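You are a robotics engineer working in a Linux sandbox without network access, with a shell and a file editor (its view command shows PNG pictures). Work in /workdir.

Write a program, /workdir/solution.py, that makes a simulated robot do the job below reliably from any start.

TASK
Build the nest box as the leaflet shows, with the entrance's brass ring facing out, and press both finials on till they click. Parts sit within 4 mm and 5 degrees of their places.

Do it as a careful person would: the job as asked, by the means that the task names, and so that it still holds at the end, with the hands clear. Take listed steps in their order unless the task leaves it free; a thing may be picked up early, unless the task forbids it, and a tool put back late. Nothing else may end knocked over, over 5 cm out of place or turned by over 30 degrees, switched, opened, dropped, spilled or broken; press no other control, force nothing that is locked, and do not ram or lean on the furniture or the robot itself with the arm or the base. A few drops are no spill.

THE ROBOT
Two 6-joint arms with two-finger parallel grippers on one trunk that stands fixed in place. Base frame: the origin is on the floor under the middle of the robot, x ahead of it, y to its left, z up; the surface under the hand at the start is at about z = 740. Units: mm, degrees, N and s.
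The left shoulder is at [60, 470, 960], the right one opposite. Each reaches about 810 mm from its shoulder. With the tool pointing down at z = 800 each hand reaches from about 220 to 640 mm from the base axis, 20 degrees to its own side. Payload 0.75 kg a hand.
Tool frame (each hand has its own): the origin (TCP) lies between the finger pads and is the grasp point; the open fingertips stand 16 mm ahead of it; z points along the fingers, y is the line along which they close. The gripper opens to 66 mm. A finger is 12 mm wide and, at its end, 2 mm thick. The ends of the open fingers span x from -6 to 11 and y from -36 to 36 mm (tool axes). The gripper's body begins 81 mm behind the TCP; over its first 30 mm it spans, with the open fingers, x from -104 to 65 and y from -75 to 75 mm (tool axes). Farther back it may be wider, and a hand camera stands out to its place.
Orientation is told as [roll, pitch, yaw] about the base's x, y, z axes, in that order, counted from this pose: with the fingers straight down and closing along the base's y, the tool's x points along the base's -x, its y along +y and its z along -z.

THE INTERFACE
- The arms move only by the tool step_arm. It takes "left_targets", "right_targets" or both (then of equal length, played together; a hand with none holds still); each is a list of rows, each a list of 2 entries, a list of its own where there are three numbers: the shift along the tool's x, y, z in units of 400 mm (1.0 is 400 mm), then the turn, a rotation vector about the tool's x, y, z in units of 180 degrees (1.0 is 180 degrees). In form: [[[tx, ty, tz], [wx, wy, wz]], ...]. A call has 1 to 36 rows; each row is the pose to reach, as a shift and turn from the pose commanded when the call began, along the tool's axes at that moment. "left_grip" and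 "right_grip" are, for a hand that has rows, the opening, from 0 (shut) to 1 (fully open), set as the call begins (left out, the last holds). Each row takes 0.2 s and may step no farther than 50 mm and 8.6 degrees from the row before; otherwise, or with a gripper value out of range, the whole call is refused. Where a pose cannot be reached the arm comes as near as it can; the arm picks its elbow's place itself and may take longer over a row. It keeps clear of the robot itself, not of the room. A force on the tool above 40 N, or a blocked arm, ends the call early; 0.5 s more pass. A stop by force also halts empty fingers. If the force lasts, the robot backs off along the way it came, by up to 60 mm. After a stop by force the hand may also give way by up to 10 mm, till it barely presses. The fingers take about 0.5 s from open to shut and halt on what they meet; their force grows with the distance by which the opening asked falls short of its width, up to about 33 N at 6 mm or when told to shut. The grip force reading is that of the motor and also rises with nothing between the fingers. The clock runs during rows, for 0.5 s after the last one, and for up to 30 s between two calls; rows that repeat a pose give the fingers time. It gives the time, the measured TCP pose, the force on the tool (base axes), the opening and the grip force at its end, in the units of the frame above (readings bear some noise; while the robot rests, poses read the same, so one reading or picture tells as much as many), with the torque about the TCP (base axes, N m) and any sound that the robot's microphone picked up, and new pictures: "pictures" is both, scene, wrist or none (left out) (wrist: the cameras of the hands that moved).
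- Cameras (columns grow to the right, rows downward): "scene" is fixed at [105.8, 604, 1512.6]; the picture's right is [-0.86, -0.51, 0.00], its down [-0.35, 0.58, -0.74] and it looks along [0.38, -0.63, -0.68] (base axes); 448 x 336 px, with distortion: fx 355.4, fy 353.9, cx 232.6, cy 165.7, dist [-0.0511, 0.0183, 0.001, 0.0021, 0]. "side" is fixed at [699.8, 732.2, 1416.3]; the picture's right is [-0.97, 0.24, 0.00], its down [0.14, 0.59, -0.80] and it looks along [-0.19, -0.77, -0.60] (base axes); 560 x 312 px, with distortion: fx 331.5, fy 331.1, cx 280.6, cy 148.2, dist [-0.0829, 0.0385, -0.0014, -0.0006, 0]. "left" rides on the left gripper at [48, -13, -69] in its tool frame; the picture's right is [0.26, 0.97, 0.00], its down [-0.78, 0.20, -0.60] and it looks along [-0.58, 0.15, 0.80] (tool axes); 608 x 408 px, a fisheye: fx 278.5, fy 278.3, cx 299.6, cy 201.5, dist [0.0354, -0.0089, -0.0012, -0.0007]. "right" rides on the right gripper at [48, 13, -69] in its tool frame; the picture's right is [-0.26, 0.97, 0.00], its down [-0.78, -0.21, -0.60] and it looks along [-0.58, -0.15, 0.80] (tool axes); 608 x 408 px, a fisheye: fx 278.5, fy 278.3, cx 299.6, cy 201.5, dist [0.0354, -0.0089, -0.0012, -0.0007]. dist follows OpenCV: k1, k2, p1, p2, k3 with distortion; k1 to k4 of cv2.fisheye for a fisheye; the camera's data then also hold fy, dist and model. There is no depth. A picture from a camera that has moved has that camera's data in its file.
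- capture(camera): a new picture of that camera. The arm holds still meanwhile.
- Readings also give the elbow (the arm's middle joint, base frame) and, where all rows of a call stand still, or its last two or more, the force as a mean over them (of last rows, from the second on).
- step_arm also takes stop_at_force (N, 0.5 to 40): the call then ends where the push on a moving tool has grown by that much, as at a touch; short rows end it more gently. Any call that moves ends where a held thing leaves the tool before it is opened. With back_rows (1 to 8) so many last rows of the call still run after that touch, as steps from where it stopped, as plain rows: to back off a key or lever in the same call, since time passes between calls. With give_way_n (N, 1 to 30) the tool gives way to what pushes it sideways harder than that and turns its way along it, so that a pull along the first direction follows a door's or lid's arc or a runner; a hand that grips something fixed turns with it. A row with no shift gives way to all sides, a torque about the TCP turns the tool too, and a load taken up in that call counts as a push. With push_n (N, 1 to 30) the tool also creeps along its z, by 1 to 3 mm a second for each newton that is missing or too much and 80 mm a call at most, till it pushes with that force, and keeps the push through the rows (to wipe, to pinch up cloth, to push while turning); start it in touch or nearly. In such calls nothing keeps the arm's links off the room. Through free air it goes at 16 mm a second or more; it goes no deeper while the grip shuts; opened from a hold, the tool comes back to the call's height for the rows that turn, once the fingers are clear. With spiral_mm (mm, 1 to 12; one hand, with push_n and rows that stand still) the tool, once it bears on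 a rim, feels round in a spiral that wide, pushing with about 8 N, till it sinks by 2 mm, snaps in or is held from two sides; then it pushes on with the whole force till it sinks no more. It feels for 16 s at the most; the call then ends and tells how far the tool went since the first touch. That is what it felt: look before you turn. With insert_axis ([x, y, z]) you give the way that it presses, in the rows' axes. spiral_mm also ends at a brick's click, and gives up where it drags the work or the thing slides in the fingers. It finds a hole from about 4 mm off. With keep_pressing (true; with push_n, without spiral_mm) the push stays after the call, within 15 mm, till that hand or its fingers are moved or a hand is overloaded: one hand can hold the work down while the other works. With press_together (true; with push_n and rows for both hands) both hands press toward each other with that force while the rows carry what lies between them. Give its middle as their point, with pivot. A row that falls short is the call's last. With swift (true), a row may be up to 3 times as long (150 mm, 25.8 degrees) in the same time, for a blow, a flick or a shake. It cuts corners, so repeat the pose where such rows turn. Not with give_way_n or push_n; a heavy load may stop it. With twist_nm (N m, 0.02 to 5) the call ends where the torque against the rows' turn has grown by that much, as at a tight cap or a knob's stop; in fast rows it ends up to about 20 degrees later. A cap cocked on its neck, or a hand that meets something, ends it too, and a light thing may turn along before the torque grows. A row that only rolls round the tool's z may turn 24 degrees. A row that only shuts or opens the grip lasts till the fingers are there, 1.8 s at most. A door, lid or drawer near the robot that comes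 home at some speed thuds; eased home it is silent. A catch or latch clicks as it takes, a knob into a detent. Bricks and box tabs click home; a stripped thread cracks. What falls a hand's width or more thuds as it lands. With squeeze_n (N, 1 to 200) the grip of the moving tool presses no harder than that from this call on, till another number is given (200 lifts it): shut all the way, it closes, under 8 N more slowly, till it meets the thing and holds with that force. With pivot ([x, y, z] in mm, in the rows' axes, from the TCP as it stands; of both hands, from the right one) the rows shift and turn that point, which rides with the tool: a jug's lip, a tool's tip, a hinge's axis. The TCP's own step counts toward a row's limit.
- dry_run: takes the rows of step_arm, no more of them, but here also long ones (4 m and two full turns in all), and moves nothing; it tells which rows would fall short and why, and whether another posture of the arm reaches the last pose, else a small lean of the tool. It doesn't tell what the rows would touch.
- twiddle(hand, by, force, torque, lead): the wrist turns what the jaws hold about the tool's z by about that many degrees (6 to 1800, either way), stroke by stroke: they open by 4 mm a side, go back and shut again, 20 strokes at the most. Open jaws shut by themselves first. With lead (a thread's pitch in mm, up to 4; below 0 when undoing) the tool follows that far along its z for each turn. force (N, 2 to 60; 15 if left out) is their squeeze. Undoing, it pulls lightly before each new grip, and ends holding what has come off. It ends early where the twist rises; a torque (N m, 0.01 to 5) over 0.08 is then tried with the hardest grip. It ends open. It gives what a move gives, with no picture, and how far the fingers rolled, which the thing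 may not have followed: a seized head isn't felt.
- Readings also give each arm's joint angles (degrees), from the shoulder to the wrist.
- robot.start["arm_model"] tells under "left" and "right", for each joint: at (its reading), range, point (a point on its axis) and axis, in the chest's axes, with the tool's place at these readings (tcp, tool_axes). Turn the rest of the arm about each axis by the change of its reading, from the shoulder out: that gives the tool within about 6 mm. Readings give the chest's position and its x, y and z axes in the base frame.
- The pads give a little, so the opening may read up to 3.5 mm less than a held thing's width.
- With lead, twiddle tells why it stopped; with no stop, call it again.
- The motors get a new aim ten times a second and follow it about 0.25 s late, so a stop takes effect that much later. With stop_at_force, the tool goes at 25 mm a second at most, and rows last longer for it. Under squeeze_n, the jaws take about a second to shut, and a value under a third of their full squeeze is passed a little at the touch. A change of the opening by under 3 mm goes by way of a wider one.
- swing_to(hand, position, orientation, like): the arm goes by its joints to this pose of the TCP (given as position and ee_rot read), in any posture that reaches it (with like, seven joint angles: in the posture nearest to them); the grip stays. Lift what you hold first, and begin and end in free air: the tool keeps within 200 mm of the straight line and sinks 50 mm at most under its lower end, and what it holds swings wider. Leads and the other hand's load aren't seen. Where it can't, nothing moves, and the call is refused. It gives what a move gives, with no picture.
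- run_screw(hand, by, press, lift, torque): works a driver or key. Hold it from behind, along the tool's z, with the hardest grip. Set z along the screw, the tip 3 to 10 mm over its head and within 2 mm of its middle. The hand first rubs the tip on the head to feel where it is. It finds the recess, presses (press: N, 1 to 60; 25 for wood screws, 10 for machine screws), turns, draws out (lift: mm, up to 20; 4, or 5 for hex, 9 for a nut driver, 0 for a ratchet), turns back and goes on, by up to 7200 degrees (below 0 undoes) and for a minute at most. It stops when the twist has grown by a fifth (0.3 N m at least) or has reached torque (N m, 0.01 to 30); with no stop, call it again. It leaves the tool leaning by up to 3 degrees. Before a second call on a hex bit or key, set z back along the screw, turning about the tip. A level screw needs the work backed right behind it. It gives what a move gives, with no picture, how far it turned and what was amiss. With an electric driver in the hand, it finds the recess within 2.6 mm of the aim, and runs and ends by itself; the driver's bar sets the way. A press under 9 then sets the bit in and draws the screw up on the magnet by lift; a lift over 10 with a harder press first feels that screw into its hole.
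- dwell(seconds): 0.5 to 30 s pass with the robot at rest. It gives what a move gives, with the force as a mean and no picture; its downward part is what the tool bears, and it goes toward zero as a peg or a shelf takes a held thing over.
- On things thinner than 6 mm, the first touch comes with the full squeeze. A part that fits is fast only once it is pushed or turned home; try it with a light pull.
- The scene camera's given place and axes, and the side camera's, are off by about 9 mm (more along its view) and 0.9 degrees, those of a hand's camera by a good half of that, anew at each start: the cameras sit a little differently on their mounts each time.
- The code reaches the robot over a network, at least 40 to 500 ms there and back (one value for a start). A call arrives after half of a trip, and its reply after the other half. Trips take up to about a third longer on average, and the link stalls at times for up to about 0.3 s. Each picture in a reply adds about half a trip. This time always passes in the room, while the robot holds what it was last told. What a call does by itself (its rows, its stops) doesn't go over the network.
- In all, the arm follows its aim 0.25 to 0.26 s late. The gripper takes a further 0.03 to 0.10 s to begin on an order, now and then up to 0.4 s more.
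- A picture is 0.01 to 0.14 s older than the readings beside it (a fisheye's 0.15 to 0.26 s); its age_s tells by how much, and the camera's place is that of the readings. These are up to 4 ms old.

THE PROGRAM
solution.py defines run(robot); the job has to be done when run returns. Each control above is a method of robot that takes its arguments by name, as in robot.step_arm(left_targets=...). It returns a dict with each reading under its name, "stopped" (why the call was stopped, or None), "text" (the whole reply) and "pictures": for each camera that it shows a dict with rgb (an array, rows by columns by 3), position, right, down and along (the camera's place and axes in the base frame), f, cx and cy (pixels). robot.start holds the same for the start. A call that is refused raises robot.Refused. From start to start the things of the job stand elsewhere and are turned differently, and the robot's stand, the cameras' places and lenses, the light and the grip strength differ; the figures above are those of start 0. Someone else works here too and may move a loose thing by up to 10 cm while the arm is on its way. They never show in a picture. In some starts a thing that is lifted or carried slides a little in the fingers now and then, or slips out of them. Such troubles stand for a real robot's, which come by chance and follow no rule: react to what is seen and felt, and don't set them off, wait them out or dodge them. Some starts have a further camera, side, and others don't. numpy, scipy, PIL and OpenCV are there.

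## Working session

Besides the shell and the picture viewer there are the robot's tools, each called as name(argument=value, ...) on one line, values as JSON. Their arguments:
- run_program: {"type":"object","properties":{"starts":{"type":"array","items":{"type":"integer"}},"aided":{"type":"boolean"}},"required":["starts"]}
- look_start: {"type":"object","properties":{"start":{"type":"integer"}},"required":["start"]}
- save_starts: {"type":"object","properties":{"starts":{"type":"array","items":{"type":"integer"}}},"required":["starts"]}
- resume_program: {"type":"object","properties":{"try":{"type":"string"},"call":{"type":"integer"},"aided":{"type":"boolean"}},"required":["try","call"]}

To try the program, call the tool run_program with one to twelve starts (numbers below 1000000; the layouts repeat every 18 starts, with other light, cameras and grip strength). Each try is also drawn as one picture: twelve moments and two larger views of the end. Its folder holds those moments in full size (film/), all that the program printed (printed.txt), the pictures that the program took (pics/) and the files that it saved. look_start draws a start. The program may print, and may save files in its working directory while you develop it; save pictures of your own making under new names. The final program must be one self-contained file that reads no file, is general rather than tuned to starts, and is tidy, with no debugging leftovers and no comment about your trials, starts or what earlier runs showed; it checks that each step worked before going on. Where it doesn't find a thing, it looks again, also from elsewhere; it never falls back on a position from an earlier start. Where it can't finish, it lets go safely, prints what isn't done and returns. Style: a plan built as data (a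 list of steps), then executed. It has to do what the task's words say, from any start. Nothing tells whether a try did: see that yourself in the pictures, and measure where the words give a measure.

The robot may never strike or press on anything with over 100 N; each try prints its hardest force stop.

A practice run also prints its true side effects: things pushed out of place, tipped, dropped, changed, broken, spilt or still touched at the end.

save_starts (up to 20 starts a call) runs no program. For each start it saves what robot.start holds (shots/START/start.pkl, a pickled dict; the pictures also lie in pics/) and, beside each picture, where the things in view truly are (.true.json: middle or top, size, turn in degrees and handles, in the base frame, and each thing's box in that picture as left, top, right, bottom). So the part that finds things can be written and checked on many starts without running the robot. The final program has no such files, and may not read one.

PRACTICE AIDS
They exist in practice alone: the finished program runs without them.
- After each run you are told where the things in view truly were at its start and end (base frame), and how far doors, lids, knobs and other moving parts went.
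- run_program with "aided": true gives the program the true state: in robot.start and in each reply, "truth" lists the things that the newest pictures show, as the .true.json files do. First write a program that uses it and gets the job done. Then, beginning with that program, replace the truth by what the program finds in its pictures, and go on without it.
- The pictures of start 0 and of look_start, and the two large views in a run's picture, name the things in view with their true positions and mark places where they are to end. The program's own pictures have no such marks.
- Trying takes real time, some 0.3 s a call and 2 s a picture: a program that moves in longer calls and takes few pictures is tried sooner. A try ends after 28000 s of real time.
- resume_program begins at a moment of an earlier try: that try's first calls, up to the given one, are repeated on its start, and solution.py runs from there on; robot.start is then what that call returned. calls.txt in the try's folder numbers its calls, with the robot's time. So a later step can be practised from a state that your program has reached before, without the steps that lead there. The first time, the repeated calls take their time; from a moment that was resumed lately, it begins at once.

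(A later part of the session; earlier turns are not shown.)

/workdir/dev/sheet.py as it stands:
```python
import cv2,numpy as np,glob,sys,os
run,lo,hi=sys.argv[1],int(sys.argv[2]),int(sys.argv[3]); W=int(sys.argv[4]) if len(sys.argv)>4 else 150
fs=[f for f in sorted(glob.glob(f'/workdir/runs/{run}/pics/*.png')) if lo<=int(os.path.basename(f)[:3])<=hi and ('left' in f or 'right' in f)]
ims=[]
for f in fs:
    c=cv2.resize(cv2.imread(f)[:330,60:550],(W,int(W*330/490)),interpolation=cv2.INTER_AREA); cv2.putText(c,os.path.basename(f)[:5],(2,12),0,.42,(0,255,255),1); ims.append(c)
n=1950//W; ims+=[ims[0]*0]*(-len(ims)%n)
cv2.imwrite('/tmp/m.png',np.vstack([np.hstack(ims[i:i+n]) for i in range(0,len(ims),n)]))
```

View /tmp/m2.png

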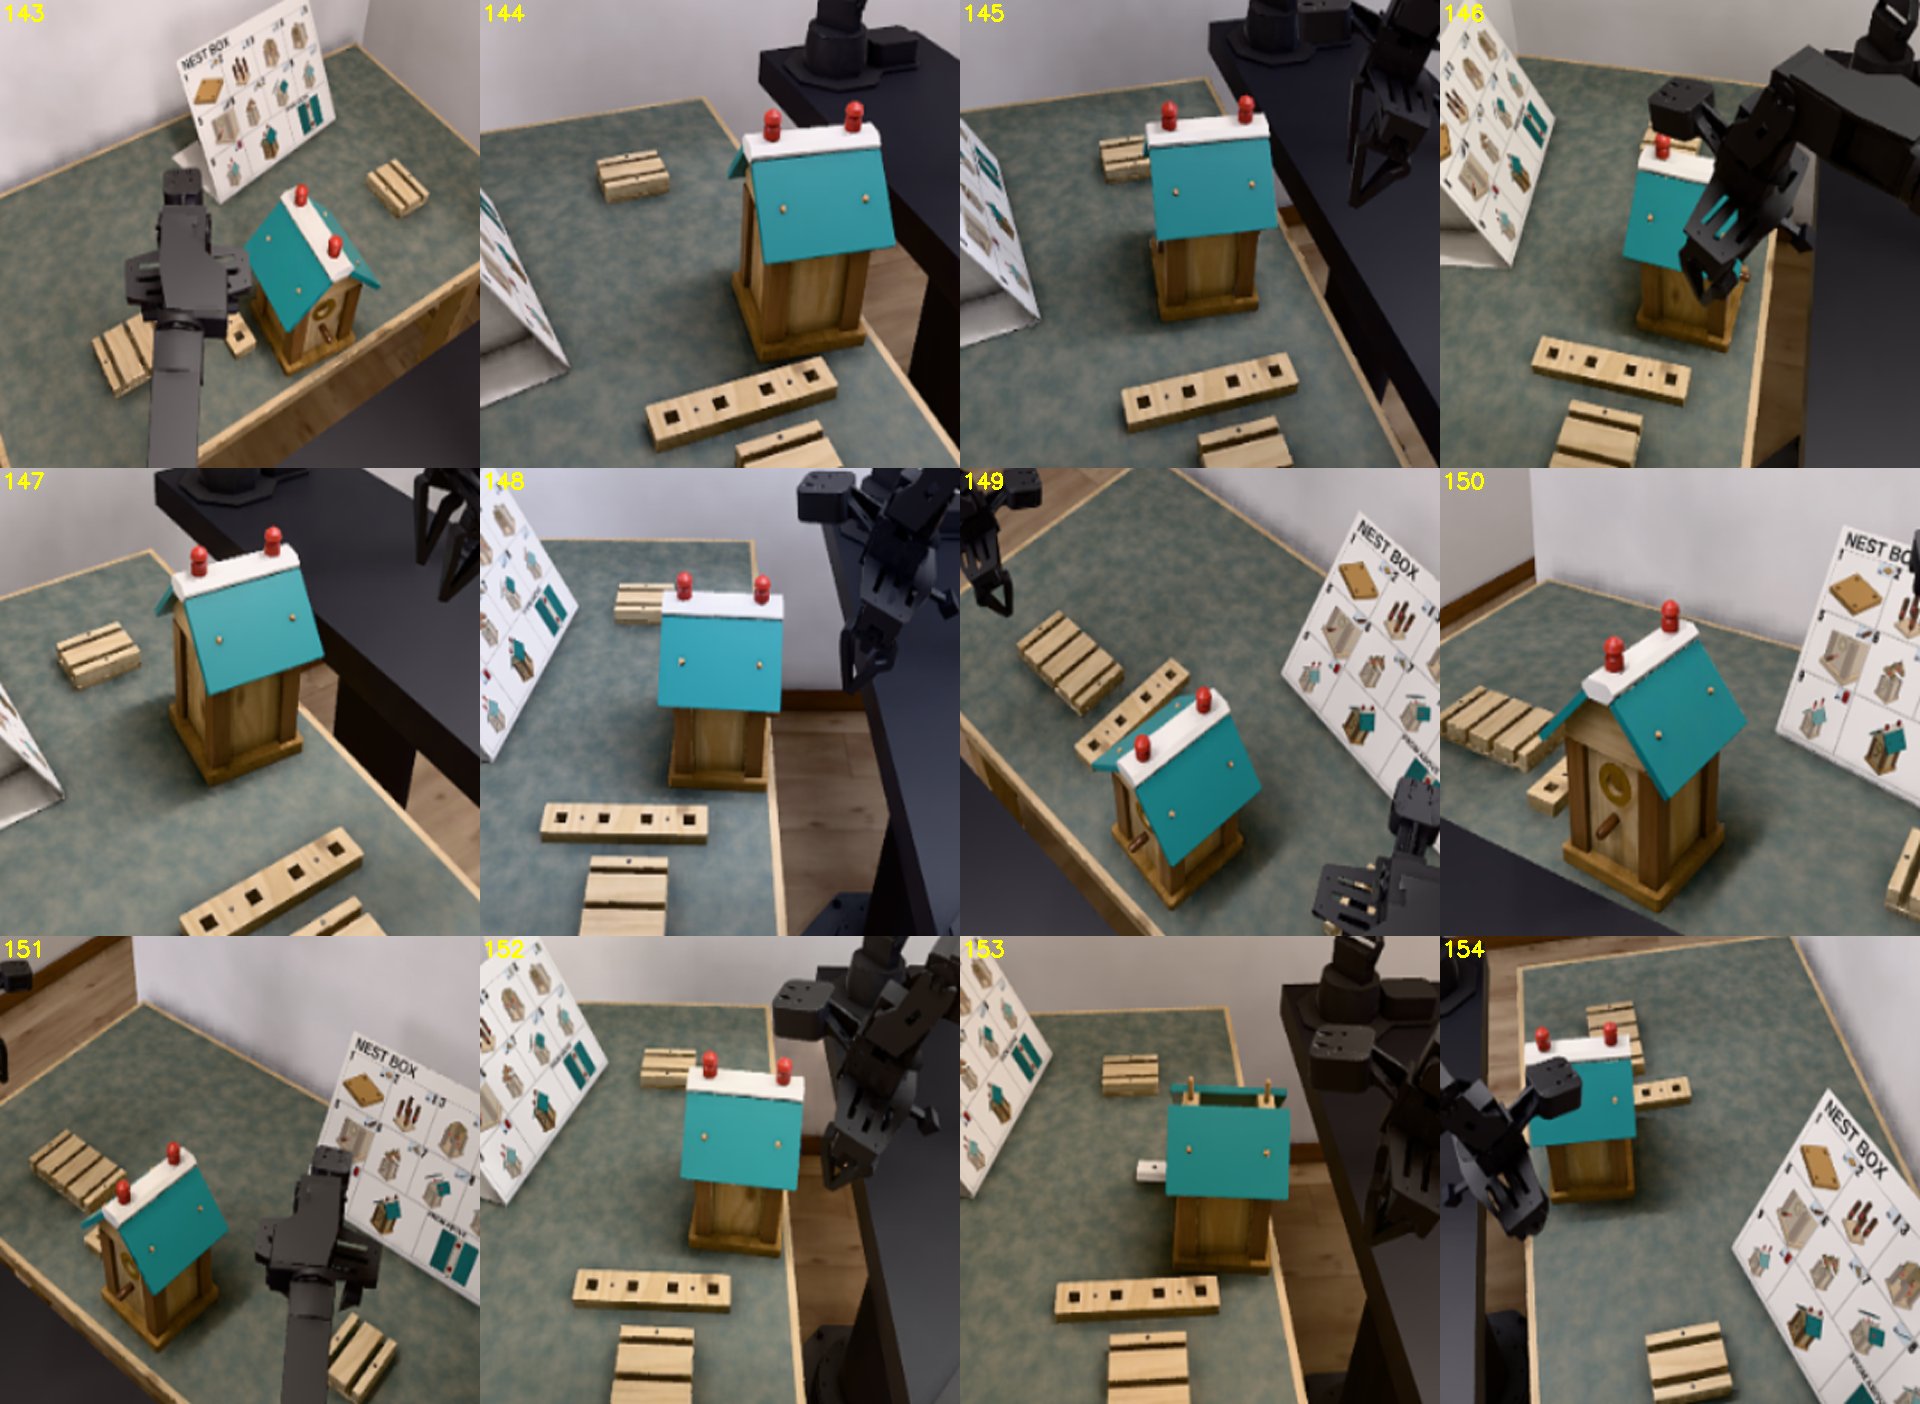

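```bash
cd /workdir; for k in 143 145 147 152; do python dev/sheet.py 037_start$k 25 999 130; cp /tmp/m.png /tmp/s$k.png; done
```

```text
(no output)
```

View /tmp/s143.png

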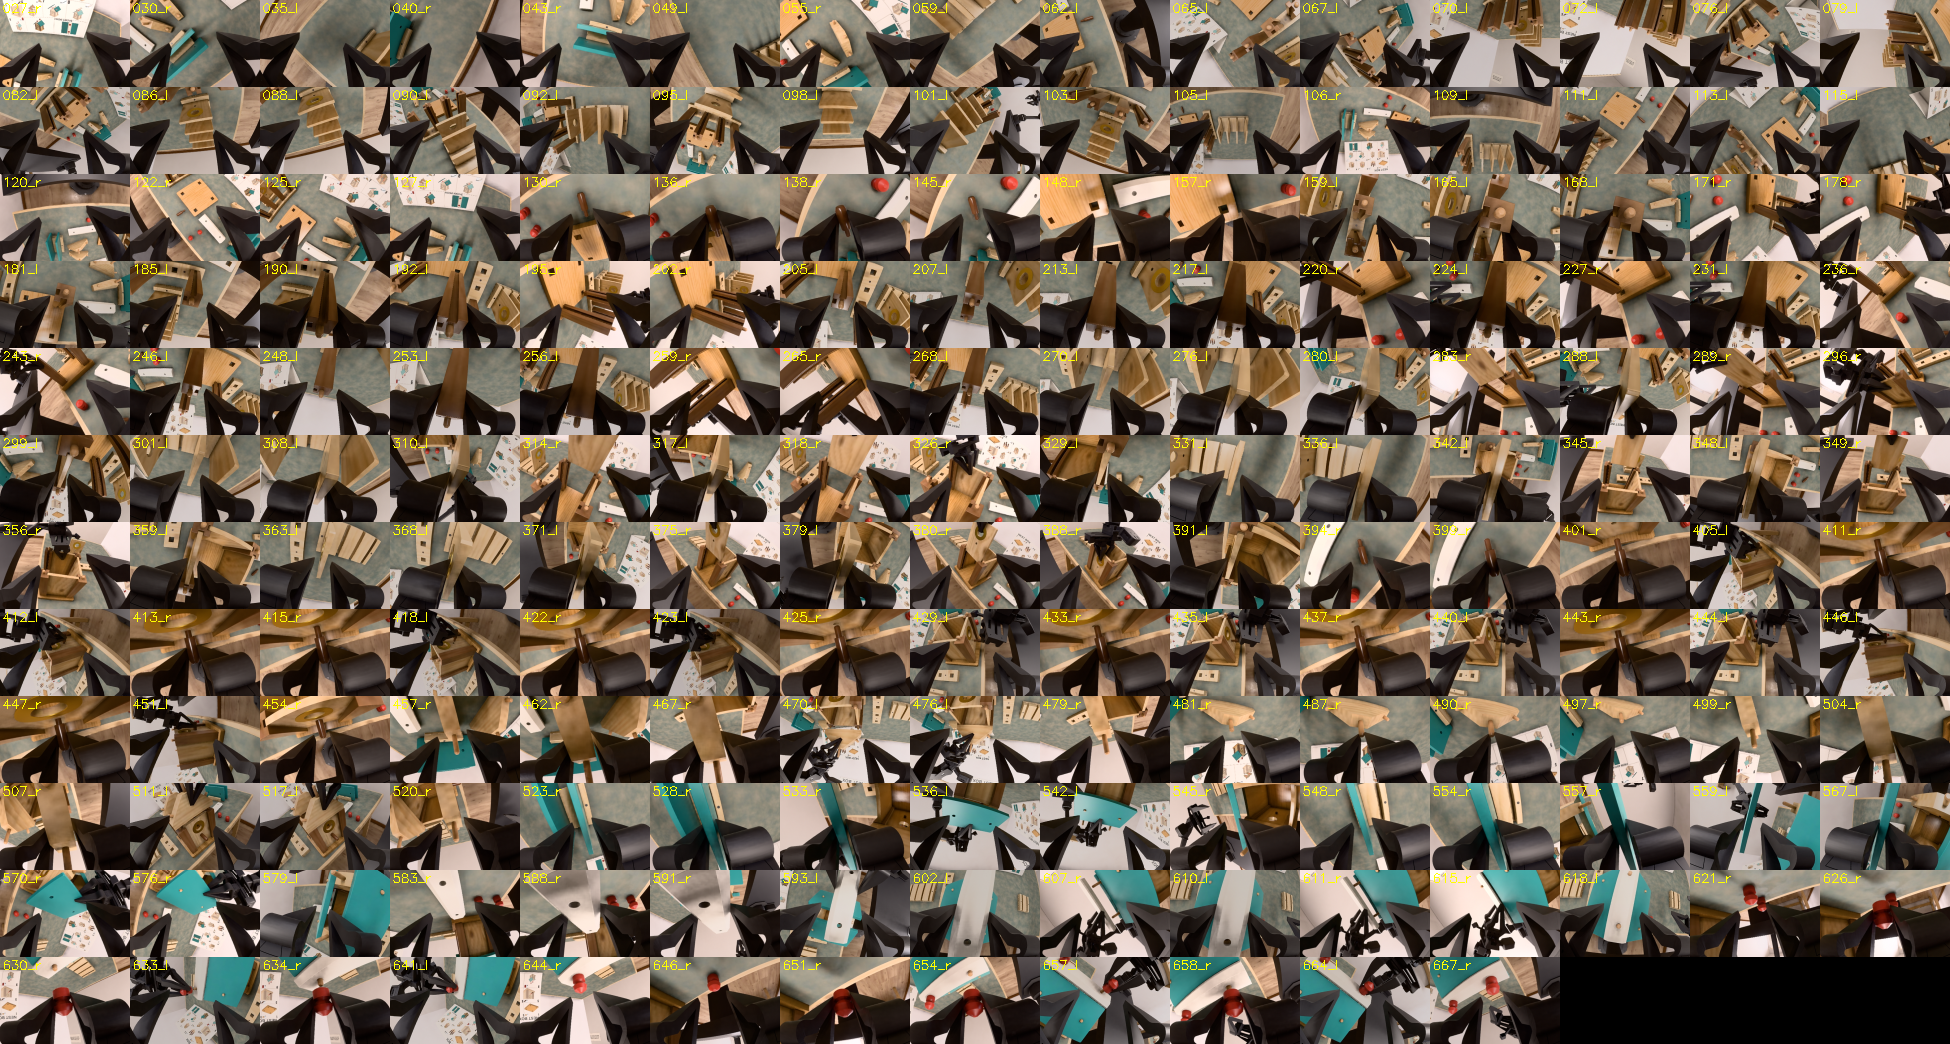

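View /tmp/s145.png

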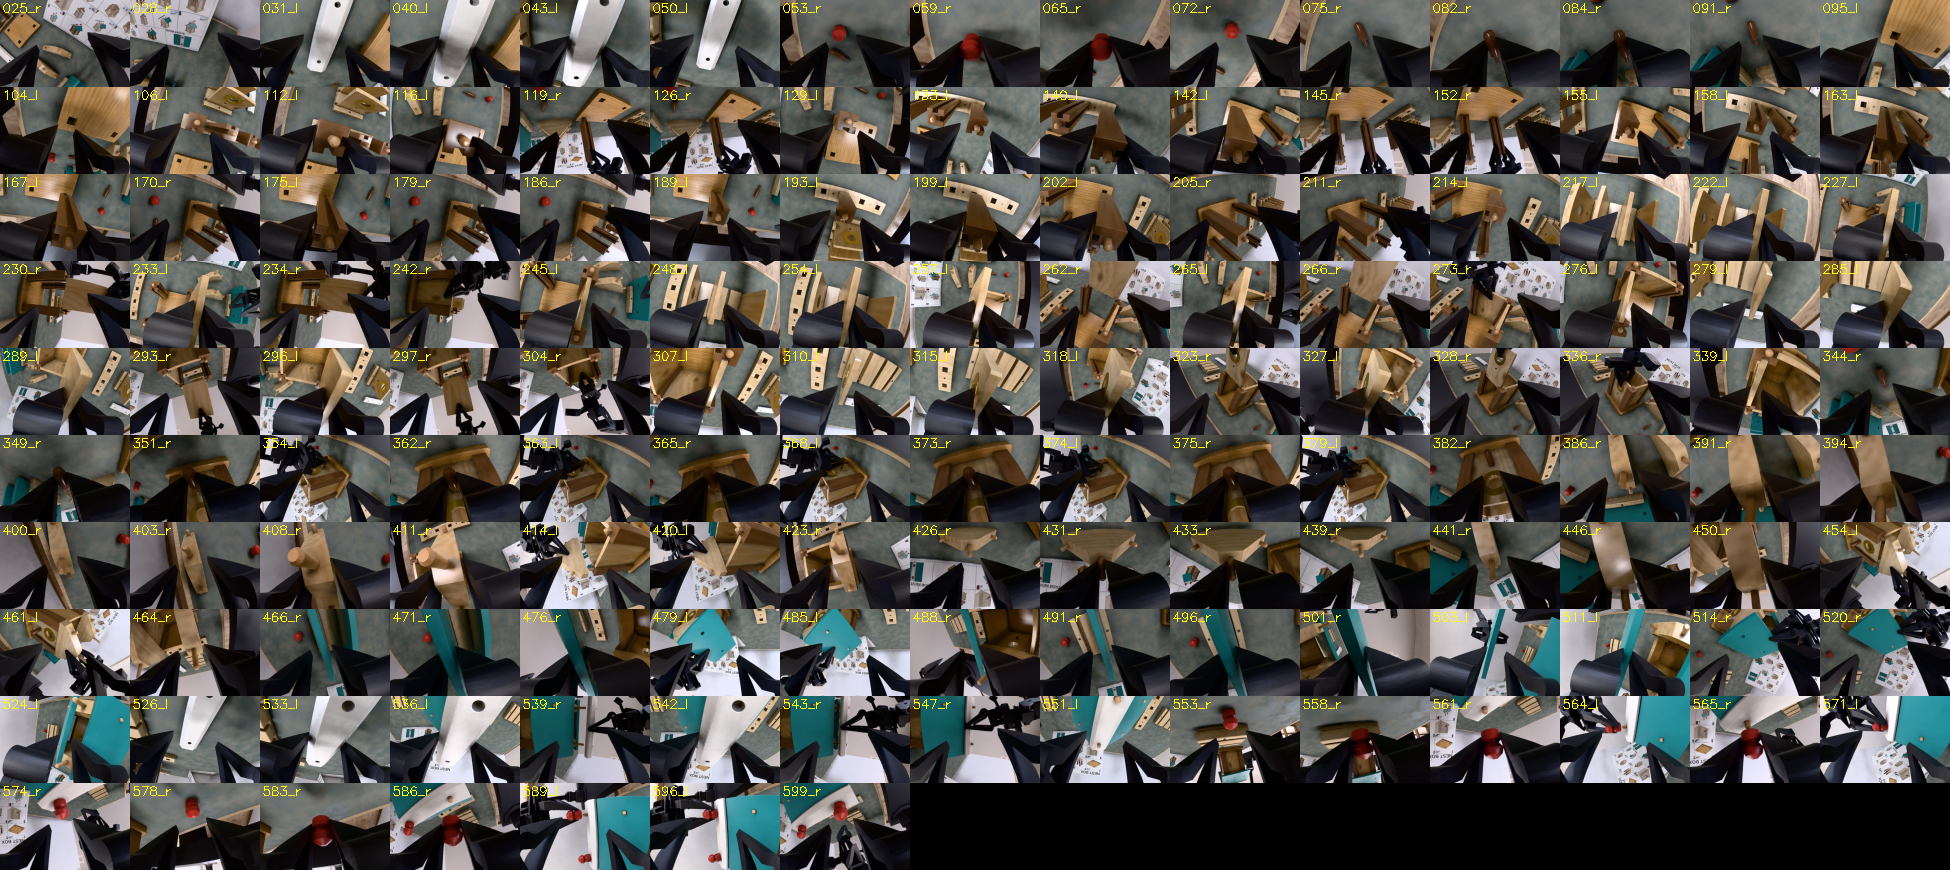

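View /tmp/s147.png

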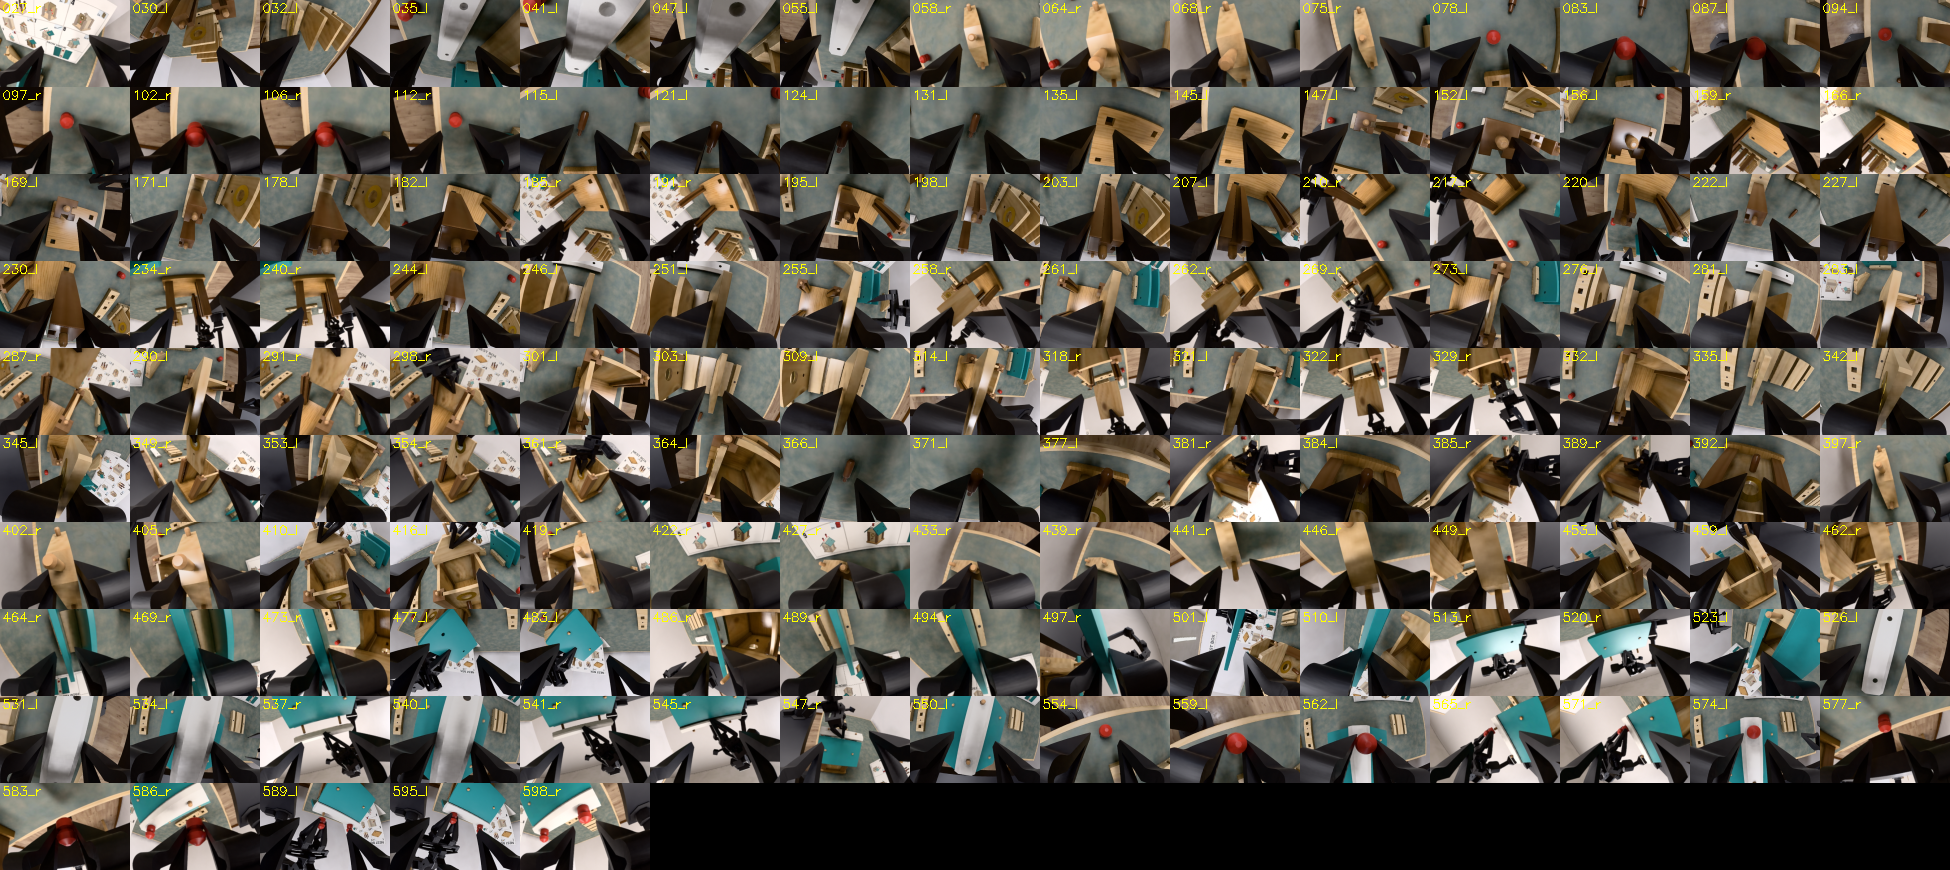

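View /tmp/s152.png

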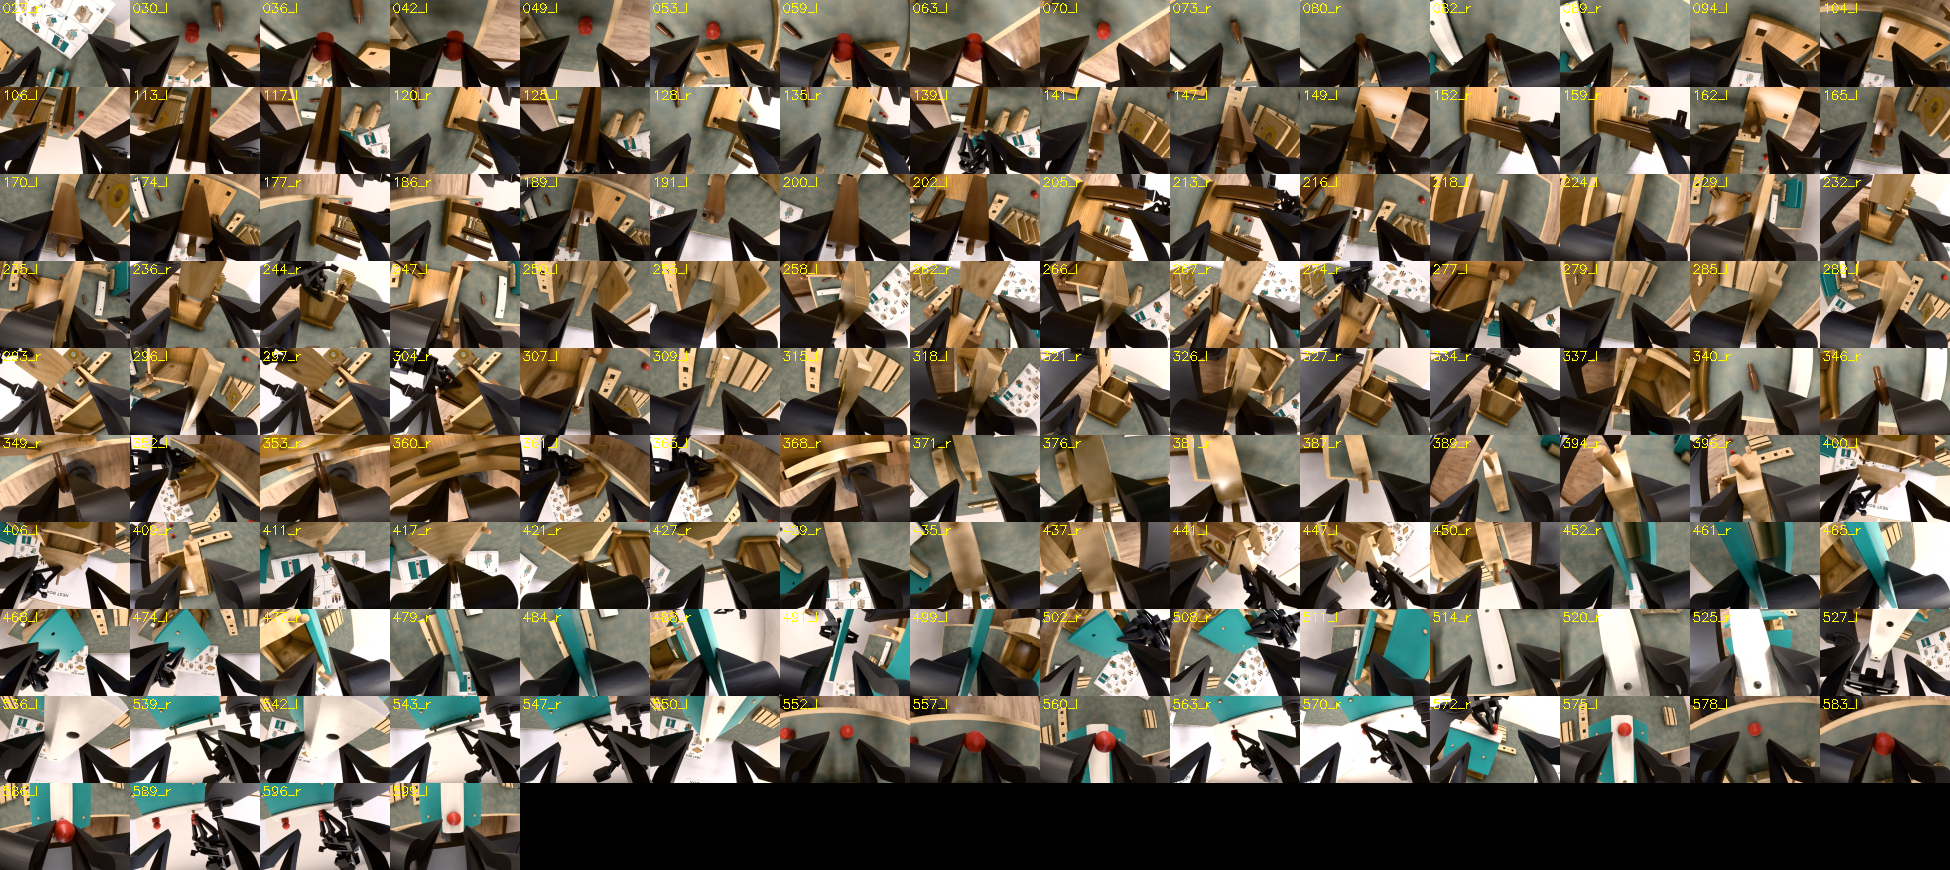

